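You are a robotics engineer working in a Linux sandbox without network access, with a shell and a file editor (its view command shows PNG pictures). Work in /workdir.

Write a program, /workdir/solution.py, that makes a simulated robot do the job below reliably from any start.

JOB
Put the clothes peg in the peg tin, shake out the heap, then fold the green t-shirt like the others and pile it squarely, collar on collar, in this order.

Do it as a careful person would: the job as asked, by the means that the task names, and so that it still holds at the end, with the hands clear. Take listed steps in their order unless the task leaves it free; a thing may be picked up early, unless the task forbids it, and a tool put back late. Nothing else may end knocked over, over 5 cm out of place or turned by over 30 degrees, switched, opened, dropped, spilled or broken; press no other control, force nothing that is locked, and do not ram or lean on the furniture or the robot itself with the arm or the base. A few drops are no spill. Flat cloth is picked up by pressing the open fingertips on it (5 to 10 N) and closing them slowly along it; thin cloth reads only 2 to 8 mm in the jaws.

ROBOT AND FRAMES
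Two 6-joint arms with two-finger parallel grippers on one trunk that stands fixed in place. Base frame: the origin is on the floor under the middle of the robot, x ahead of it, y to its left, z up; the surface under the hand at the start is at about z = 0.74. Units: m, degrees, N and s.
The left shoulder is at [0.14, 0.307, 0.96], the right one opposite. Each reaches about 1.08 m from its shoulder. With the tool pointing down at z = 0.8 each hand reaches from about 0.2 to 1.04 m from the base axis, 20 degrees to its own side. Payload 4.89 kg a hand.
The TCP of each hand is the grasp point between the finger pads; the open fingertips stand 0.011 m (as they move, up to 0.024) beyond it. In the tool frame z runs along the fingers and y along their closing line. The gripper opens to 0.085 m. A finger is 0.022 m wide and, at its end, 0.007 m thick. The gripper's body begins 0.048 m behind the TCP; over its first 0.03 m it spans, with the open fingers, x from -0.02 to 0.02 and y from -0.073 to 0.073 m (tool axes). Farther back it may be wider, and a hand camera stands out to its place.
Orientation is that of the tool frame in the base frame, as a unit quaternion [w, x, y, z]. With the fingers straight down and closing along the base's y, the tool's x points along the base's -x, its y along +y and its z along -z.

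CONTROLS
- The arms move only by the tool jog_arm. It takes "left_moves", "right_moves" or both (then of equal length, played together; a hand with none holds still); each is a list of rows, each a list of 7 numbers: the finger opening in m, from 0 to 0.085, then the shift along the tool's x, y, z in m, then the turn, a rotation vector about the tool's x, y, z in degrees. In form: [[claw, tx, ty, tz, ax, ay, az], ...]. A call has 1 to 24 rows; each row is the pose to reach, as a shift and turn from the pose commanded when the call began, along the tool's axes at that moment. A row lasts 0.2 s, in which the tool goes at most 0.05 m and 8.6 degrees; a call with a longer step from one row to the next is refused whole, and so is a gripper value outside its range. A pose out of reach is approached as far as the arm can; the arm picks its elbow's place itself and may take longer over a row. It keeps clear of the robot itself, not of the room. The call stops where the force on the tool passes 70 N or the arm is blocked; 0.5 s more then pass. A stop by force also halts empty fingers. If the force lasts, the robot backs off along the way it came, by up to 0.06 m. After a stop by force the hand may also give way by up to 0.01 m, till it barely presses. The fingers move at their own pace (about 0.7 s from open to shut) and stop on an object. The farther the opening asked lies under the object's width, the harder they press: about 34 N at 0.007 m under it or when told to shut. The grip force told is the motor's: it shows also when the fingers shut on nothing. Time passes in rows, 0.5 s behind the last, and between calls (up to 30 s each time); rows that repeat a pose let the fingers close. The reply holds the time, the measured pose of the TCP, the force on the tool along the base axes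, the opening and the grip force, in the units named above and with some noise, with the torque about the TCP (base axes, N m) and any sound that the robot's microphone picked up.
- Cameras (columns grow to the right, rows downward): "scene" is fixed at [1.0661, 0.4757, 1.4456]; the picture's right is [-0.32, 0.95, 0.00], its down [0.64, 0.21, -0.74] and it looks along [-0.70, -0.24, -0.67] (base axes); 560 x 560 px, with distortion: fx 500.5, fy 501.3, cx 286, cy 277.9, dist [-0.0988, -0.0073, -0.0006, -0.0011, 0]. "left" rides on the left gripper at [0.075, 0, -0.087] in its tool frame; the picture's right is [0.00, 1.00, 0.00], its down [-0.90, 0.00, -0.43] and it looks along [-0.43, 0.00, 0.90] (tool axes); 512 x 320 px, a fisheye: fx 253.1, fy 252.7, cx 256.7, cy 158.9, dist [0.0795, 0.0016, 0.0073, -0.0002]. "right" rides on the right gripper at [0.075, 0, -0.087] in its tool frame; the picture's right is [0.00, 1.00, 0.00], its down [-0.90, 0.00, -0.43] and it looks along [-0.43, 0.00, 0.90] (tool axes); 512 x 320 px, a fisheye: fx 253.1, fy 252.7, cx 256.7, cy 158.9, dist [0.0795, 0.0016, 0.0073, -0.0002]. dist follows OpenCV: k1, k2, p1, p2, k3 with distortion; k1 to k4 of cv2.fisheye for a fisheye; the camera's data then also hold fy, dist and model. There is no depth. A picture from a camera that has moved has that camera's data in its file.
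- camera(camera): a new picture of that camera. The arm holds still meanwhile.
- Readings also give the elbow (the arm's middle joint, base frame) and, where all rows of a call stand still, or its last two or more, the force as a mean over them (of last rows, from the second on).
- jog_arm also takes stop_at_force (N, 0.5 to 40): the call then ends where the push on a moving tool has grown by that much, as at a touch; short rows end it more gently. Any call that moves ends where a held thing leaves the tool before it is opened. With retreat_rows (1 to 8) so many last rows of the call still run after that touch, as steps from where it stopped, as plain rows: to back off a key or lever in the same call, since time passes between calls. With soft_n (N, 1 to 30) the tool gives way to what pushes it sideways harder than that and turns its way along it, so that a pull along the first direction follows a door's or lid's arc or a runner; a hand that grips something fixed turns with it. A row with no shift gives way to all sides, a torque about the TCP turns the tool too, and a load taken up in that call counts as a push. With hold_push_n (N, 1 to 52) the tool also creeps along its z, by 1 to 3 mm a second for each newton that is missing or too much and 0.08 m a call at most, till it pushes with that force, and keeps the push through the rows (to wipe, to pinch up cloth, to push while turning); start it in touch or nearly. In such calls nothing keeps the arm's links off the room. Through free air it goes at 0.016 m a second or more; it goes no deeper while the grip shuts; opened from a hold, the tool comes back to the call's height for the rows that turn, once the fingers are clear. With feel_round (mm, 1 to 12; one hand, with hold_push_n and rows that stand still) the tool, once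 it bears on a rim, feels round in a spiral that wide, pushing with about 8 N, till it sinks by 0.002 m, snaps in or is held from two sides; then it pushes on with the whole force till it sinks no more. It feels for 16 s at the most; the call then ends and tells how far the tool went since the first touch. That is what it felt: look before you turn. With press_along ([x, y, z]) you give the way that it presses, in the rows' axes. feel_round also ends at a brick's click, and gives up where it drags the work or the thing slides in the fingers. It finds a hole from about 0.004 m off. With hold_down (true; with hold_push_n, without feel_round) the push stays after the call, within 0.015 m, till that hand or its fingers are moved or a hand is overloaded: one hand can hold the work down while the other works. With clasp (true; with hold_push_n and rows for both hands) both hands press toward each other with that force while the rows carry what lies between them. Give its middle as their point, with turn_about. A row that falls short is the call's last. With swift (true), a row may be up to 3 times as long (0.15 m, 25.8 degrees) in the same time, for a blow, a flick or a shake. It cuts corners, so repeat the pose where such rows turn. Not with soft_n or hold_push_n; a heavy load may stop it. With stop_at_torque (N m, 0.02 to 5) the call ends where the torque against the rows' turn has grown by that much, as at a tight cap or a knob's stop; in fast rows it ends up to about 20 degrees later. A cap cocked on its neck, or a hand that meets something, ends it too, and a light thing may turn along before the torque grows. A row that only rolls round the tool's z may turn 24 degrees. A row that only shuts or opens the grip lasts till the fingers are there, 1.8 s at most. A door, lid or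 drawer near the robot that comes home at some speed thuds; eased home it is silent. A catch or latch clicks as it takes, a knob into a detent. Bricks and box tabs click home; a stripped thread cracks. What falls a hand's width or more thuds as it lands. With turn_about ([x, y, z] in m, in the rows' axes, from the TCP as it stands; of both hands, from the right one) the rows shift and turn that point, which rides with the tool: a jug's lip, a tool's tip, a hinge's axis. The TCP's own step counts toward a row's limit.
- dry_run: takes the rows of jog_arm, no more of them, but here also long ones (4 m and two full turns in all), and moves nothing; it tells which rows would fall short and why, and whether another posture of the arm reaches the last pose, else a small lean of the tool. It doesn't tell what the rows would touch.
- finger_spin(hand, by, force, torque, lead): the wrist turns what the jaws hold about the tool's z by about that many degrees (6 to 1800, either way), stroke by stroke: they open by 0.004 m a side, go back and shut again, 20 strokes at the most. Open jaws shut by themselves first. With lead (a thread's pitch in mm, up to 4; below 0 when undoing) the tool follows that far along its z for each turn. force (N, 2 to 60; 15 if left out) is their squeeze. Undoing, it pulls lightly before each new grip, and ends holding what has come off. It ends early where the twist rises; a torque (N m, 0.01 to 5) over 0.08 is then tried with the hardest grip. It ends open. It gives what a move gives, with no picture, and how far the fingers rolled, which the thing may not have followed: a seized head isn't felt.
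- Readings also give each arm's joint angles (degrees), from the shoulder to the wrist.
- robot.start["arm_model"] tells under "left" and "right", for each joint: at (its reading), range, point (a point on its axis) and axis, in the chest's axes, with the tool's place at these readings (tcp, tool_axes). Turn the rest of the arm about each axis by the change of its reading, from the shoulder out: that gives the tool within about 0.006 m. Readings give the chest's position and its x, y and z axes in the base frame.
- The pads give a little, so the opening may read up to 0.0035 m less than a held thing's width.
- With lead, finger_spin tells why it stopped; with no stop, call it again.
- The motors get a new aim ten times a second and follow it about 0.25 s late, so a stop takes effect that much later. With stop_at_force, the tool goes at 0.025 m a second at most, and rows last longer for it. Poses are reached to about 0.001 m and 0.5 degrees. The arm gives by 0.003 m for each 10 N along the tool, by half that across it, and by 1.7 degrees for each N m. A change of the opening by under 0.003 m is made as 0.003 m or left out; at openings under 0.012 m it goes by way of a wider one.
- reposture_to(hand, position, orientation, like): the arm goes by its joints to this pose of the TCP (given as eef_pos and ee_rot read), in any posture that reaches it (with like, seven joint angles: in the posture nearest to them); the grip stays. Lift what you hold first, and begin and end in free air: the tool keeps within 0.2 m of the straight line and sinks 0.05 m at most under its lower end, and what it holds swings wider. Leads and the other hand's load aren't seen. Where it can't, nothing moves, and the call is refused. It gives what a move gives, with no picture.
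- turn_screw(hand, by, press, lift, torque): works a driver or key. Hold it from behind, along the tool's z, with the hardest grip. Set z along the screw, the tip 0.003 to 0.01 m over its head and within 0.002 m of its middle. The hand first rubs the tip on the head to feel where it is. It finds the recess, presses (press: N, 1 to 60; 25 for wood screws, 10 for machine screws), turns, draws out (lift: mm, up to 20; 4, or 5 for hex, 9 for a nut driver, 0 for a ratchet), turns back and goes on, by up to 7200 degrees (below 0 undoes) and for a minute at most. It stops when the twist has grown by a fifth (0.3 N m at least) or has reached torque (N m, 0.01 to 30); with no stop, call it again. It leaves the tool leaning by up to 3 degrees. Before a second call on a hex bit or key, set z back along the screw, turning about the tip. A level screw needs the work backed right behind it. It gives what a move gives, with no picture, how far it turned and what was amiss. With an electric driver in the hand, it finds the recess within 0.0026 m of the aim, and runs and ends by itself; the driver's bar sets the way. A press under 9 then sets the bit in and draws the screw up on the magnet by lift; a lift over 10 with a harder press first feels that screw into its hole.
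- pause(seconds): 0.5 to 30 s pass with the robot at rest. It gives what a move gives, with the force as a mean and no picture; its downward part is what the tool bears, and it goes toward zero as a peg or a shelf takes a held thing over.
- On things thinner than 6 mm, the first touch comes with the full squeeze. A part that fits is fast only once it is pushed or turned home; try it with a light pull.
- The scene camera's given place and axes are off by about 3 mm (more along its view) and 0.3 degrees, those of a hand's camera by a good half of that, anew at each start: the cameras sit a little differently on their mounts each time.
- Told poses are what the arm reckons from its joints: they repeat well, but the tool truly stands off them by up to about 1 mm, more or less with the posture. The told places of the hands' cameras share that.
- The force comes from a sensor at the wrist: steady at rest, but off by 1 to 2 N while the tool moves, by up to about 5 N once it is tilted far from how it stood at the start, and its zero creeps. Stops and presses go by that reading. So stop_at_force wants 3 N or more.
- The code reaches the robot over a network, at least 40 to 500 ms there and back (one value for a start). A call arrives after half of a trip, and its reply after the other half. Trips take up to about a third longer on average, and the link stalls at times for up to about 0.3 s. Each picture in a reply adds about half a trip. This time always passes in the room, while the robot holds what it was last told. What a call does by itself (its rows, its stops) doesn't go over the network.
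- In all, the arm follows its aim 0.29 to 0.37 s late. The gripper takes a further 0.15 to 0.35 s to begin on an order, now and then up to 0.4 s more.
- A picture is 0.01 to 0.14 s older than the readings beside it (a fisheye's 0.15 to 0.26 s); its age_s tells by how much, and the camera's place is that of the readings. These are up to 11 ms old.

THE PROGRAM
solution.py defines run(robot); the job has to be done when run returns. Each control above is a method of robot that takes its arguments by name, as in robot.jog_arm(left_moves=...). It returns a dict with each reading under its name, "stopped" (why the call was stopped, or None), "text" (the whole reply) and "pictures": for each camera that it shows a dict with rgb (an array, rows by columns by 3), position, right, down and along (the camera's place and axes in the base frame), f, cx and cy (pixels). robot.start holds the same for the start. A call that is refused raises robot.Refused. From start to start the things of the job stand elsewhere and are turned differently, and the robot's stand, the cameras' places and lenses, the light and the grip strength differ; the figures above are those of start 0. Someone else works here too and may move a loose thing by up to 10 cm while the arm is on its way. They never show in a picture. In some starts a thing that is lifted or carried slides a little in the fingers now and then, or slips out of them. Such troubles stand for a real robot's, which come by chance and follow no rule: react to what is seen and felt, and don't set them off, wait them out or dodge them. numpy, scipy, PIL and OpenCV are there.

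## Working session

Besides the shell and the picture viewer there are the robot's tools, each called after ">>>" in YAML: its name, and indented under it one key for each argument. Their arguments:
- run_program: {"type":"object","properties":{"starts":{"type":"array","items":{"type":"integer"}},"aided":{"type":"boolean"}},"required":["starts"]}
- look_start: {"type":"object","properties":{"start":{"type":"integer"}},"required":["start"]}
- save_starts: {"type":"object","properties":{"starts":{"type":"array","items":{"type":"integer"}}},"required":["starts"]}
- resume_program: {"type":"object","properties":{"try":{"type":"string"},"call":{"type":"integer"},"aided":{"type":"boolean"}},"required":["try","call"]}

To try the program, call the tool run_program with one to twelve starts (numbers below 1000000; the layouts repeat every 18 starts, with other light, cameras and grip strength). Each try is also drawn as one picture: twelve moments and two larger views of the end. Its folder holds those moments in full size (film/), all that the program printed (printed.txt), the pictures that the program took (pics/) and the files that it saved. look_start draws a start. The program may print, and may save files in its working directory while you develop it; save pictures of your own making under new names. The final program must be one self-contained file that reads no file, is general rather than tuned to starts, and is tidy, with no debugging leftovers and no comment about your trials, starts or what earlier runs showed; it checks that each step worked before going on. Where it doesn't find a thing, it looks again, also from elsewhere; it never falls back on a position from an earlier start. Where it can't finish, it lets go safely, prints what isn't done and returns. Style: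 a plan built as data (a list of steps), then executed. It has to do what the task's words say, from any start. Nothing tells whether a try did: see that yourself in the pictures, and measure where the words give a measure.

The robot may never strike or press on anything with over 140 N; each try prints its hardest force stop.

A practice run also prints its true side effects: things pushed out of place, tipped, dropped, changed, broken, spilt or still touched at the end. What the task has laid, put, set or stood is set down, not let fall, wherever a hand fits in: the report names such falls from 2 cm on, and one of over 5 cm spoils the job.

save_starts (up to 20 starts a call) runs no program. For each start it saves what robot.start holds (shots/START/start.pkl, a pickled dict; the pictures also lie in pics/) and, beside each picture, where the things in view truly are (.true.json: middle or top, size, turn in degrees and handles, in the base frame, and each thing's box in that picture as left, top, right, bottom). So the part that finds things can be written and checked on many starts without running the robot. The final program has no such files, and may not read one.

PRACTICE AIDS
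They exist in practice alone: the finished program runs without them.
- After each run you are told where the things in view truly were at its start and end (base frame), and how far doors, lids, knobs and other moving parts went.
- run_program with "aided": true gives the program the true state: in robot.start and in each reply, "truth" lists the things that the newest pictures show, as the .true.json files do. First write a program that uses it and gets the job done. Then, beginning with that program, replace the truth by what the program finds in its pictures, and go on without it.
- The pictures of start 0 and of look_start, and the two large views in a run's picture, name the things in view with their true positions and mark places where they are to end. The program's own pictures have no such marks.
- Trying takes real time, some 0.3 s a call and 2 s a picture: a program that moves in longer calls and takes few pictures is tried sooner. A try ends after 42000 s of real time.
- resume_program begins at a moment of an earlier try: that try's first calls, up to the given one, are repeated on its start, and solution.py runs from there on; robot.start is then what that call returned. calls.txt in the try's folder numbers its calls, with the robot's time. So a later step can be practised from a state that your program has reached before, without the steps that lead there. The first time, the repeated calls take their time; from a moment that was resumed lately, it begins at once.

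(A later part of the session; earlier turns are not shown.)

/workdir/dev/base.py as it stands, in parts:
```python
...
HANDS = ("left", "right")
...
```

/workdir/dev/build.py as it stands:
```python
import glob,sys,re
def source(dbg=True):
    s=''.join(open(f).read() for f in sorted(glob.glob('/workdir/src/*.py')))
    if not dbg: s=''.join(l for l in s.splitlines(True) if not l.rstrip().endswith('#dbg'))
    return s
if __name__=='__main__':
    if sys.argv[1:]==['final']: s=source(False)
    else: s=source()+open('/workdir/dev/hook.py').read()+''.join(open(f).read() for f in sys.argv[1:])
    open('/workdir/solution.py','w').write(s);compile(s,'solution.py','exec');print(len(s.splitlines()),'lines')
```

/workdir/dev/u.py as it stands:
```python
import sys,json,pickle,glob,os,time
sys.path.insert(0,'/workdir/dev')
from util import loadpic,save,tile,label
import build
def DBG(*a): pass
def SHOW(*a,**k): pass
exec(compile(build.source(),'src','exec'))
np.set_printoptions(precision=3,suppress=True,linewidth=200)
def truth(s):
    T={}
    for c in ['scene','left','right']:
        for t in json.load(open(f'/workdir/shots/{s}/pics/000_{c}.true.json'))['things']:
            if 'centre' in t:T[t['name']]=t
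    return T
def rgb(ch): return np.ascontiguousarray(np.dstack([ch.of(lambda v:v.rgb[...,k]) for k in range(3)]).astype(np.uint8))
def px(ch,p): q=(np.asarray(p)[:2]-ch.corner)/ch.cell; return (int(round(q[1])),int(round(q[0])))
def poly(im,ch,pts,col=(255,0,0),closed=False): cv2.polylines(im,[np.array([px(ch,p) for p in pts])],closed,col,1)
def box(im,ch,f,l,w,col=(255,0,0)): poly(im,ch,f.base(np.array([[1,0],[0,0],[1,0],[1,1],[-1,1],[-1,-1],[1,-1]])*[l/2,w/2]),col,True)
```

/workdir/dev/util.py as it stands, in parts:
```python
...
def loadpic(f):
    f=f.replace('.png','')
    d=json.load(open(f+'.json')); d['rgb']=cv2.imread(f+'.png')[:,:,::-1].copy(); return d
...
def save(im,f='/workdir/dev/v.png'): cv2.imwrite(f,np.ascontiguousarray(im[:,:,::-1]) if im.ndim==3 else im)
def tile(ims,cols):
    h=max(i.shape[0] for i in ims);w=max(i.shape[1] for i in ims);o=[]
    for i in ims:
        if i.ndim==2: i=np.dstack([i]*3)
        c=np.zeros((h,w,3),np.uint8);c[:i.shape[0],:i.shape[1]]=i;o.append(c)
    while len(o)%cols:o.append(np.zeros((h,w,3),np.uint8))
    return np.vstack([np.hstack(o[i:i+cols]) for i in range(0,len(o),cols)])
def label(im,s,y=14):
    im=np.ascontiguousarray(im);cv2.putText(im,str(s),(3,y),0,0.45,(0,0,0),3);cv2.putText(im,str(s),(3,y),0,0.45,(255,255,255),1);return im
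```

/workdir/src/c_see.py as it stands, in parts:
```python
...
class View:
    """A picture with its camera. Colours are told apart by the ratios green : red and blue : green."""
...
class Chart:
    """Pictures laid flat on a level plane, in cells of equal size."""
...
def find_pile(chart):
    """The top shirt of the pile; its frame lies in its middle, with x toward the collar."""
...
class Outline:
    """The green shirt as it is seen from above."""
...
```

View /workdir/start0/pics/000_scene.png

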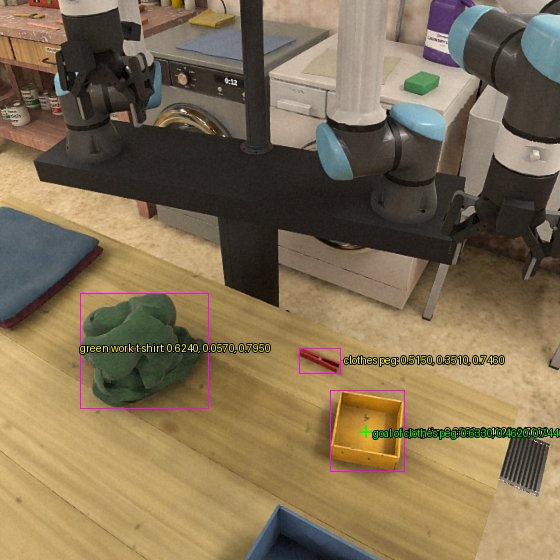

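View /workdir/dev/v.png

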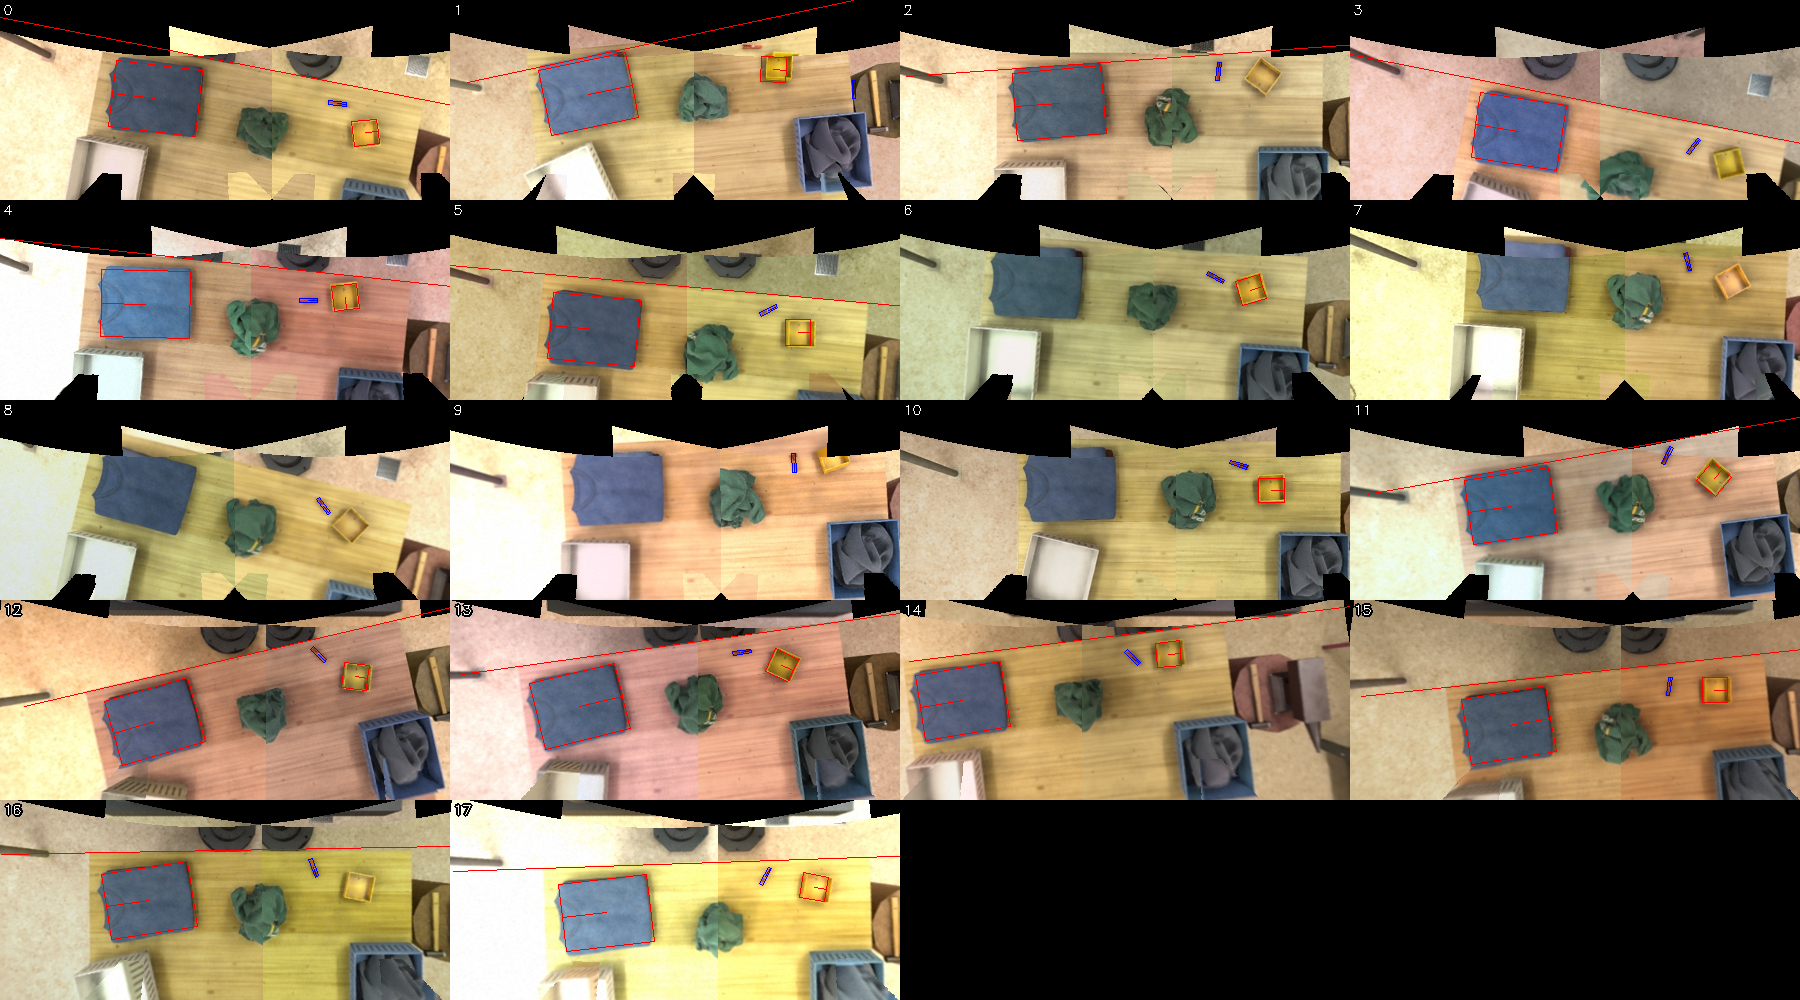

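```bash
cd /workdir/dev && cat > b.py <<'E'
from u import *
ims=[]
for s in [0,4,12,13,15,17]:
    d=f'/workdir/runs/{"003" if s<12 else "005"}_start{s}'
    T=truth(s);z=T['clothes peg']['foot_top_z'][0]
    V=[View(loadpic(sorted(glob.glob(d+f'/pics/*{c}.png'))[-1])) for c in HANDS]
    c2=Chart(V,0.78,[0.65,0],np.array([0.55,1.0]),0.004)
    pile=find_pile(c2)
    ch=Chart(V[1:],z+0.037,pile.frame.origin,0.25,0.0017)
    im=rgb(ch);m=ch.of(View.pile)>0.5
    cs,_=cv2.findContours(m.astype(np.uint8),cv2.RETR_LIST,cv2.CHAIN_APPROX_NONE);cv2.drawContours(im,cs,-1,(255,0,0),1)
    ims.append(label(im,s))
    ims.append(np.clip(128+200*ch.of(lambda v:v.blueness+v.greenness),0,255).astype(np.uint8))
    ims.append(np.clip(ch.of(lambda v:v.rgb[...,0]),0,255).astype(np.uint8))
save(tile(ims,6))
E
python3 b.py
```

```text
(no output)
```

View /workdir/dev/v.png

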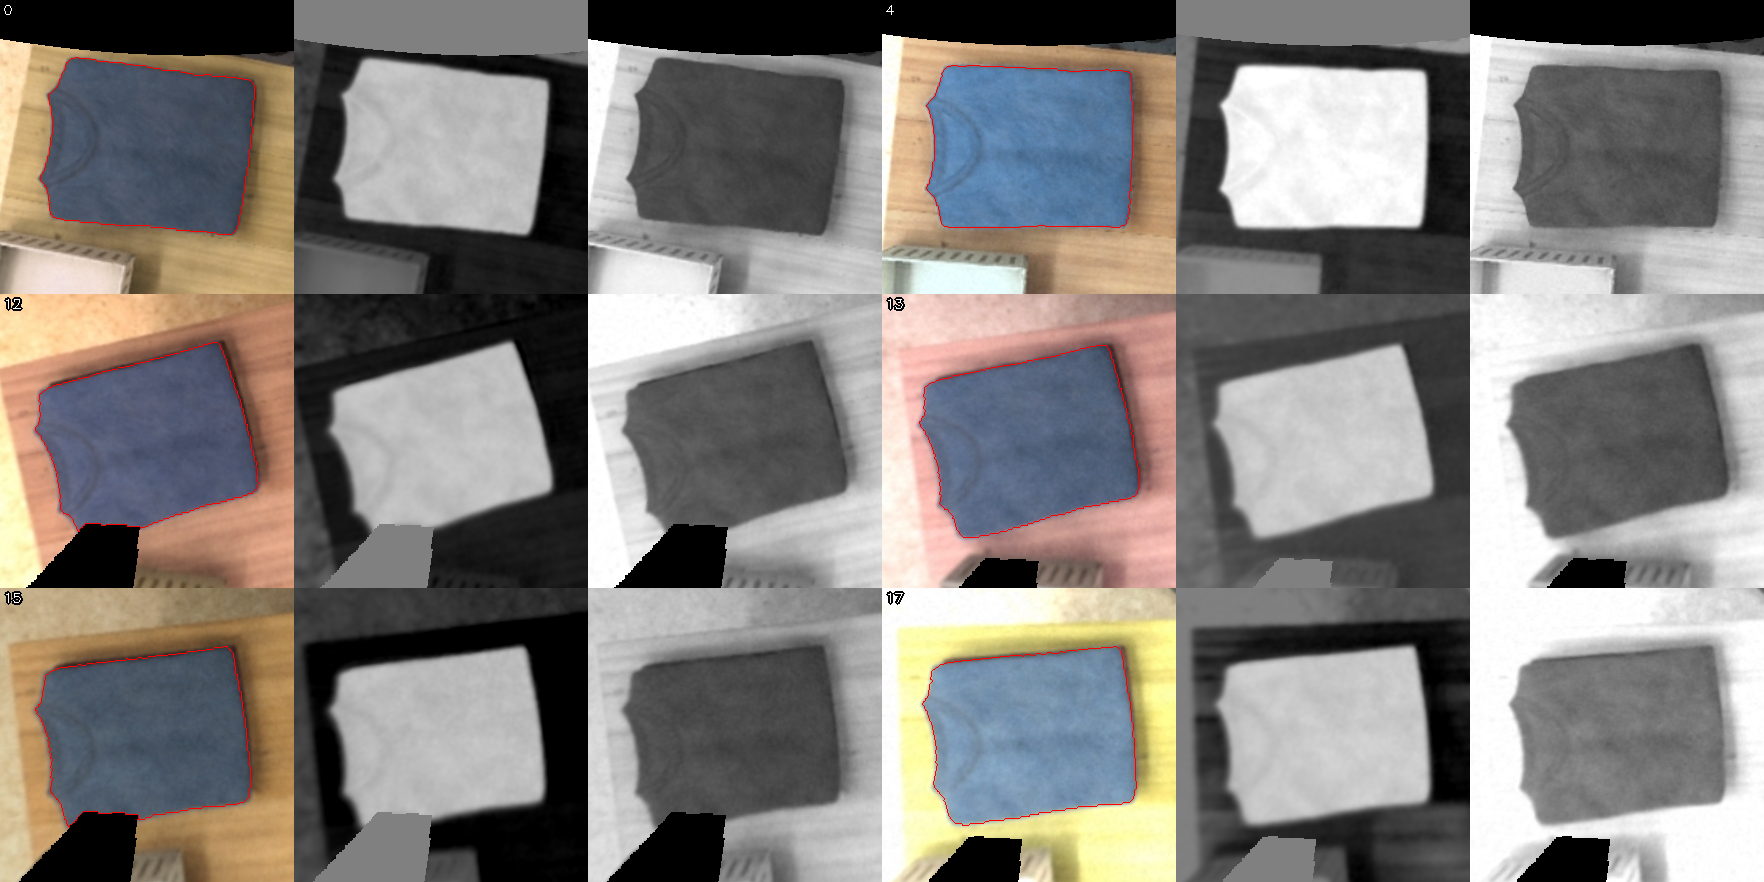

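```bash
cd /workdir && python3 - <<'E'
import json
for s in (4,13):
  seen=set()
  for c in ['scene','left','right']:
    for t in json.load(open(f'shots/{s}/pics/000_{c}.true.json'))['things']:
        if t['name'] not in seen: seen.add(t['name']);print(s,t)
E
cut -c1-230 runs/004_start9/log.txt | head -70; ls runs/004_start9
```

```text
4 {'name': 'clothes peg', 'centre': [0.506, 0.237, 0.75], 'size': [0.074, 0.015, 0.012], 'yaw': -85.0, 'tilt': 0, 'foot_top_z': [0.744, 0.756], 'box': [260, 374, 303, 392]}
4 {'name': 'peg tin', 'top': [0.491, 0.382, 0.748], 'size': [0.09, 0.09], 'yaw': -84.0}
4 {'name': 'green work t-shirt', 'centre': [0.609, 0.02, 0.784], 'corners': [[0.72, -0.044, 0.746], [0.683, 0.093, 0.799], [0.511, 0.101, 0.756], [0.521, -0.091, 0.753]], 'top_z': 0.869, 'own_corners': [[0.498, 0.025, 0.746], [0.623, 0.047, 0.745], [0.507, -0.07, 0.747], [0.537, 0.095, 0.745]], 'lies_open': 0.12, 'neck': [0.722, -0.024, 0.747], 'box': [66, 317, 212, 437]}
4 {'name': 'folded blue t-shirt', 'centre': [0.518, -0.422, 0.773], 'size': [0.286, 0.372, 0.02], 'yaw': 179.0, 'tilt': 0, 'foot_top_z': [0.764, 0.783], 'box': [-15, 246, 104, 351]}
4 {'name': 'folded red t-shirt', 'centre': [0.518, -0.429, 0.753], 'size': [0.286, 0.372, 0.02], 'yaw': 177.0, 'tilt': 0, 'foot_top_z': [0.74, 0.766], 'box': [-15, 280, 107, 359]}
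13 {'name': 'clothes peg', 'centre': [0.309, 0.166, 0.749], 'size': [0.074, 0.015, 0.012], 'yaw': 101.0, 'tilt': 0, 'foot_top_z': [0.743, 0.755], 'box': [234, 283, 263, 308]}
13 {'name': 'peg tin', 'top': [0.36, 0.329, 0.747], 'size': [0.09, 0.09], 'yaw': -115.0}
13 {'name': 'green work t-shirt', 'centre': [0.51, -0.01, 0.783], 'corners': [[0.633, -0.046, 0.745], [0.565, 0.078, 0.798], [0.396, 0.046, 0.755], [0.451, -0.139, 0.752]], 'top_z': 0.868, 'own_corners': [[0.401, -0.031, 0.746], [0.517, 0.019, 0.745], [0.432, -0.122, 0.746], [0.423, 0.045, 0.744]], 'lies_open': 0.12, 'neck': [0.631, -0.026, 0.746], 'box': [145, 343, 275, 482]}
13 {'name': 'grey work shorts', 'centre': [0.7, 0.494, 0.783], 'corners': [[0.8, 0.397, 0.75], [0.754, 0.615, 0.749], [0.586, 0.577, 0.759], [0.676, 0.383, 0.751]], 'top_z': 0.882, 'own_corners': [[0.668, 0.435, 0.75], [0.774, 0.41, 0.75], [0.748, 0.598, 0.75], [0.632, 0.512, 0.75]], 'lies_open': 0.2, 'neck': [0.604, 0.57, 0.75], 'box': [435, 296, 550, 423]}
13 {'name': 'small laundry basket', 'centre': [0.702, 0.494, 0.788], 'size': [0.24, 0.265, 0.09], 'yaw': -82.0, 'tilt': 0, 'foot_top_z': [0.743, 0.833], 'box': [397, 266, 585, 450]}
var (2, 1)
[   22|  3.5] down l:[0.35, 0.557, 1.04] F[2.9, -1.7, -2.2] g0.0853/0.0 r:[0.5, 0.138, 0.811] F[-0.2, 0.0, 1.2] g0.0853/0.1  
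[  271|  8.6] shut l:[0.35, 0.557, 1.04] F[3.1, -1.6, -2.4] g0.0853/0.0 r:[0.5, 0.137, 0.81] F[-0.1, 0.2, 1.5] g0.0094/28.9  
[  420| 12.3] high l:[0.35, 0.557, 1.04] F[3.1, -1.2, -2.0] g0.0853/0.1 r:[0.472, 0.136, 1.7] F[-2.5, 3.1, 0.4] g0.0086/28.1  
   pic 0 left hang ([[0.601, 0.195, 1.575], [0.521, 0.214, 1.63], [0.452, 0.202, 1.321], [0.488, 0.053, 1.386]], [0.521, 0.137, 1.378], 0.08, 1.766)
   pic 1 scene hang ([[0.601, 0.196, 1.576], [0.521, 0.214, 1.63], [0.449, 0.209, 1.322], [0.484, 0.053, 1.386]], [0.518, 0.143, 1.378], 0.08, 1.766)
   pic 2 left near ([[0.604, 0.192, 1.576], [0.528, 0.212, 1.632], [0.477, 0.201, 1.347], [0.486, 0.043, 1.389]], [0.522, 0.14, 1.374], 0.08, 1.766)
   pic 3 scene near ([[0.603, 0.194, 1.577], [0.528, 0.212, 1.632], [0.477, 0.198, 1.347], [0.485, 0.04, 1.389]], [0.522, 0.139, 1.374], 0.08, 1.766)
[  719| 19.2] air l:[0.597, 0.187, 1.586] F[0.2, 0.8, 1.1] g0.0014/28.9 r:[0.473, 0.136, 1.699] F[0.3, 2.1, -1.6] g0.0086/27.4  
   pic 4 left air ([[0.617, 0.139, 1.575], [0.584, 0.175, 1.641], [0.583, 0.176, 1.32], [0.454, 0.059, 1.383]], [0.567, 0.132, 1.379], 0.08, 1.763)
[  853| 21.7] both l:[0.471, 0.258, 1.189] F[2.1, 0.5, 0.2] g0.0/20.6 r:[0.472, -0.059, 1.09] F[-0.3, 1.9, -1.3] g0.0068/23.0 stopped in row 9 (left hand): the held thing left the tool; the commanded pose is now the measured one [
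   pic 5 left both ([[0.595, -0.101, 0.893], [0.619, -0.047, 0.882], [0.406, -0.01, 0.743], [0.458, -0.141, 0.752]], [0.385, -0.155, 0.777], 0.1, 1.124)
[  974| 25.5] swap l:[0.47, 0.155, 1.626] F[3.9, -0.3, -1.4] g0.0/21.0 r:[0.371, -0.244, 1.049] F[-1.1, 2.8, -0.4] g0.0853/0.1  ["right hand out of reach, approached as far as the arm can: row 10 (row 10: the arm would meet the ro
[  976| 27.0] turn l:[0.47, 0.136, 1.649] F[3.5, 0.4, -0.8] g0.0/20.9 r:[0.371, -0.244, 1.049] F[-0.8, 2.5, -0.1] g0.0853/0.0  
   pic 6 right turn ([[0.553, -0.107, 0.741], [0.572, -0.05, 0.741], [0.404, -0.005, 0.741], [0.471, -0.131, 0.741]], [0.402, -0.125, 0.744], 0.13, 0.861)
[  981| 29.0] turn l:[0.469, 0.137, 1.65] F[3.9, -1.4, -3.7] g0.0/20.6 r:[0.371, -0.243, 1.049] F[-1.3, 2.3, 0.0] g0.0853/0.0  
   pic 7 right turn ([[0.553, -0.107, 0.741], [0.572, -0.05, 0.741], [0.404, -0.005, 0.741], [0.471, -0.131, 0.741]], [0.402, -0.125, 0.744], 0.13, 0.861)
   pic 8 right hang ([[0.553, -0.107, 0.741], [0.572, -0.05, 0.741], [0.404, -0.005, 0.741], [0.471, -0.131, 0.741]], [0.402, -0.125, 0.744], 0.13, 0.861)
   pic 9 scene hang ([[0.553, -0.107, 0.741], [0.572, -0.05, 0.741], [0.404, -0.005, 0.741], [0.471, -0.131, 0.741]], [0.402, -0.125, 0.744], 0.13, 0.861)
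   pic 10 right near ([[0.553, -0.107, 0.741], [0.572, -0.05, 0.741], [0.404, -0.005, 0.741], [0.471, -0.131, 0.741]], [0.402, -0.125, 0.744], 0.13, 0.861)
   pic 11 scene near ([[0.553, -0.107, 0.741], [0.572, -0.05, 0.741], [0.404, -0.005, 0.741], [0.471, -0.131, 0.741]], [0.402, -0.125, 0.744], 0.13, 0.861)
[  989| 31.9] air l:[0.47, 0.137, 1.65] F[4.0, -1.5, -3.2] g0.0/20.4 r:[0.398, -0.208, 0.996] F[-1.1, 2.5, -0.1] g0.0853/0.0  ["right hand out of reach, approached as far as the arm can: row 1 (row 1: the arm would meet the robot'
   pic 12 right air ([[0.553, -0.107, 0.741], [0.572, -0.05, 0.741], [0.404, -0.005, 0.741], [0.471, -0.131, 0.741]], [0.402, -0.125, 0.744], 0.13, 0.861)
[  994| 35.1] spread l:[0.47, 0.326, 1.52] F[3.7, 0.1, -1.4] g0.0/20.7 r:[0.471, -0.052, 1.519] F[-1.2, 2.5, 0.5] g0.0/24.5  
[ 1003| 41.8] tight l:[0.47, 0.477, 1.52] F[3.6, -0.2, -0.8] g0.0/20.6 r:[0.47, -0.203, 1.52] F[-1.2, 2.9, 0.9] g0.0/24.1  
   pic 13 left hem ([[0.553, -0.107, 0.741], [0.572, -0.05, 0.741], [0.404, -0.005, 0.741], [0.471, -0.131, 0.741]], [0.402, -0.125, 0.744], 0.13, 0.861)
   pic 14 right hem ([[0.553, -0.107, 0.741], [0.572, -0.05, 0.741], [0.404, -0.005, 0.741], [0.471, -0.131, 0.741]], [0.402, -0.125, 0.744], 0.13, 0.861)
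   pic 15 scene hem ([[0.553, -0.107, 0.741], [0.572, -0.05, 0.741], [0.404, -0.005, 0.741], [0.471, -0.131, 0.741]], [0.402, -0.125, 0.744], 0.13, 0.861)
[ 1013| 46.6] laid l:[0.455, 0.47, 0.856] F[2.5, -0.5, -0.8] g0.0/20.5 r:[0.438, -0.195, 0.848] F[-0.5, 1.6, 0.1] g0.0/24.0  ["left hand out of reach, approached as far as the arm can: row 14 (row 14: the arm would meet the robot'
   pic 16 scene laid ([[0.553, -0.107, 0.741], [0.572, -0.05, 0.741], [0.404, -0.005, 0.741], [0.471, -0.131, 0.741]], [0.402, -0.125, 0.744], 0.13, 0.861)
[ 1017| 49.5] survey l:[0.449, 0.337, 1.221] F[0.3, -0.4, -1.9] g0.0853/0.0 r:[0.448, -0.063, 1.221] F[-0.6, -0.5, 0.2] g0.085/0.0  
   pic 17 left flat ([[0.553, -0.107, 0.741], [0.572, -0.05, 0.741], [0.404, -0.005, 0.741], [0.471, -0.131, 0.741]], [0.402, -0.125, 0.744], 0.13, 0.861)
   pic 18 right flat ([[0.553, -0.107, 0.741], [0.572, -0.05, 0.741], [0.404, -0.005, 0.741], [0.471, -0.131, 0.741]], [0.402, -0.125, 0.744], 0.13, 0.861)
   pic 19 scene flat ([[0.553, -0.107, 0.741], [0.572, -0.05, 0.741], [0.404, -0.005, 0.741], [0.471, -0.131, 0.741]], [0.402, -0.125, 0.744], 0.13, 0.861)
[ 1022| 52.2] above l:[0.45, 0.337, 1.22] F[-0.5, -0.6, -1.6] g0.0853/0.1 r:[0.8, -0.005, 0.771] F[0.4, -0.1, -0.3] g0.0605/0.1  
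[ 1024| 53.6] touch l:[0.45, 0.337, 1.22] F[-1.1, -0.3, -1.2] g0.0853/0.1 r:[0.801, -0.006, 0.759] F[0.0, 0.3, 1.2] g0.0605/0.9 stopped in row 1 (right hand): the force on the tool changed by as much as was asked; the commanded po
[ 1026| 56.0] pinched l:[0.45, 0.337, 1.22] F[-0.9, -0.1, -1.1] g0.0853/0.1 r:[0.802, -0.006, 0.764] F[-1.0, -0.4, 4.0] g0.0/21.1  
[ 1029| 57.7] lift l:[0.308, 0.308, 1.004] F[1.6, -0.6, -1.1] g0.0853/0.1 r:[0.801, -0.006, 0.837] F[0.3, -0.1, -0.2] g0.0/21.7  ["left hand out of reach, approached as far as the arm can: row 5 (row 5: the arm would meet the robo
   pic 20 left lift ([[0.553, -0.107, 0.741], [0.572, -0.05, 0.741], [0.404, -0.005, 0.741], [0.471, -0.131, 0.741]], [0.402, -0.125, 0.744], 0.13, 0.861)
   pic 21 right lift ([[0.553, -0.107, 0.741], [0.572, -0.05, 0.741], [0.404, -0.005, 0.741], [0.471, -0.131, 0.741]], [0.402, -0.125, 0.744], 0.13, 0.861)
   pic 22 scene lift ([[0.553, -0.107, 0.741], [0.572, -0.05, 0.741], [0.404, -0.005, 0.741], [0.471, -0.131, 0.741]], [0.402, -0.125, 0.744], 0.13, 0.861)
calls.txt
film
film.png
log.txt
pics
printed.txt
rec.pkl
solution.py
```

```bash
cd /workdir/dev && cat > b.py <<'E'
from u import *
ims=[]
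for s in [2,6,4,17,16]:
    R=pickle.load(open(f'/workdir/runs/004_start{s}/rec.pkl','rb'))
    print(s,[(i,r['cam'][0],r['tag']) for i,r in enumerate(R)])
    for tag in ('diag','flat'):
        rr=[r for r in R if r['tag']==tag and r['cam']!='scene'][-2:]
        if not rr: continue
        ch=Chart([View(r['pic']) for r in rr],0.75,[0.7,0],np.array([0.5,0.65]),0.0025)
        im=rgb(ch)
        try:
            o=Outline(ch);cs,_=cv2.findContours(o.mask.astype(np.uint8),cv2.RETR_LIST,cv2.CHAIN_APPROX_NONE);cv2.drawContours(im,cs,-1,(255,0,0),1)
        except Setback: pass
        sh=rr[0]['shirt']
        if sh:
            for k,c in enumerate(sh['own_corners']+[sh['neck']]): cv2.putText(im,'HHSSN'[k],px(ch,c),0,0.5,(255,255,0),1);cv2.circle(im,px(ch,c),2,(255,255,0),-1)
        ims.append(label(im,f"{s} {sh and sh['lies_open']}"))
save(tile(ims,3))
E
python3 b.py
```

```text
2 [(0, 'l', 'hang'), (1, 's', 'hang'), (2, 'l', 'trail'), (3, 's', 'trail'), (4, 'l', 'pinched'), (5, 'l', 'both'), (6, 'r', 'hang'), (7, 's', 'hang'), (8, 'r', 'trail'), (9, 's', 'trail'), (10, 'r', 'pinched'), (11, 'l', 'diag'), (12, 'r', 'diag'), (13, 's', 'diag'), (14, 'l', 'laid'), (15, 'r', 'laid'), (16, 's', 'laid'), (17, 'l', 'diag'), (18, 'r', 'diag'), (19, 's', 'diag')]
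6 [(0, 'l', 'hang'), (1, 's', 'hang'), (2, 'l', 'trail'), (3, 's', 'trail'), (4, 'l', 'pinched'), (5, 'l', 'both'), (6, 'r', 'hang'), (7, 's', 'hang'), (8, 'r', 'trail'), (9, 's', 'trail'), (10, 'r', 'pinched'), (11, 'l', 'diag'), (12, 'r', 'diag'), (13, 's', 'diag'), (14, 'l', 'laid'), (15, 'r', 'laid'), (16, 's', 'laid'), (17, 'l', 'diag'), (18, 'r', 'diag'), (19, 's', 'diag')]
4 [(0, 'l', 'hang'), (1, 's', 'hang'), (2, 'l', 'trail'), (3, 's', 'trail'), (4, 'l', 'pinched'), (5, 'l', 'both'), (6, 'r', 'hang'), (7, 's', 'hang'), (8, 'r', 'trail'), (9, 's', 'trail'), (10, 'r', 'pinched'), (11, 'l', 'diag'), (12, 'r', 'diag'), (13, 's', 'diag'), (14, 'l', 'laid'), (15, 'r', 'laid'), (16, 's', 'laid'), (17, 'l', 'diag'), (18, 'r', 'diag'), (19, 's', 'diag')]
17 [(0, 'l', 'hang'), (1, 's', 'hang'), (2, 'l', 'near'), (3, 's', 'near'), (4, 'l', 'air'), (5, 'l', 'both'), (6, 'r', 'turn'), (7, 'r', 'turn'), (8, 'r', 'hang'), (9, 's', 'hang'), (10, 'r', 'near'), (11, 's', 'near'), (12, 'r', 'air'), (13, 'l', 'hem'), (14, 'r', 'hem'), (15, 's', 'hem'), (16, 's', 'laid'), (17, 'l', 'flat'), (18, 'r', 'flat'), (19, 's', 'flat'), (20, 'l', 'lift'), (21, 'r', 'lift'), (22, 's', 'lift')]
16 [(0, 'l', 'hang'), (1, 's', 'hang'), (2, 'l', 'near'), (3, 's', 'near'), (4, 'l', 'air'), (5, 'l', 'both'), (6, 'r', 'turn'), (7, 'r', 'turn'), (8, 'r', 'hang'), (9, 's', 'hang'), (10, 'r', 'near'), (11, 's', 'near'), (12, 'r', 'air'), (13, 'l', 'hem'), (14, 'r', 'hem'), (15, 's', 'hem'), (16, 's', 'laid'), (17, 'l', 'flat'), (18, 'r', 'flat'), (19, 's', 'flat'), (20, 'l', 'lift'), (21, 'r', 'lift'), (22, 's', 'lift')]
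```

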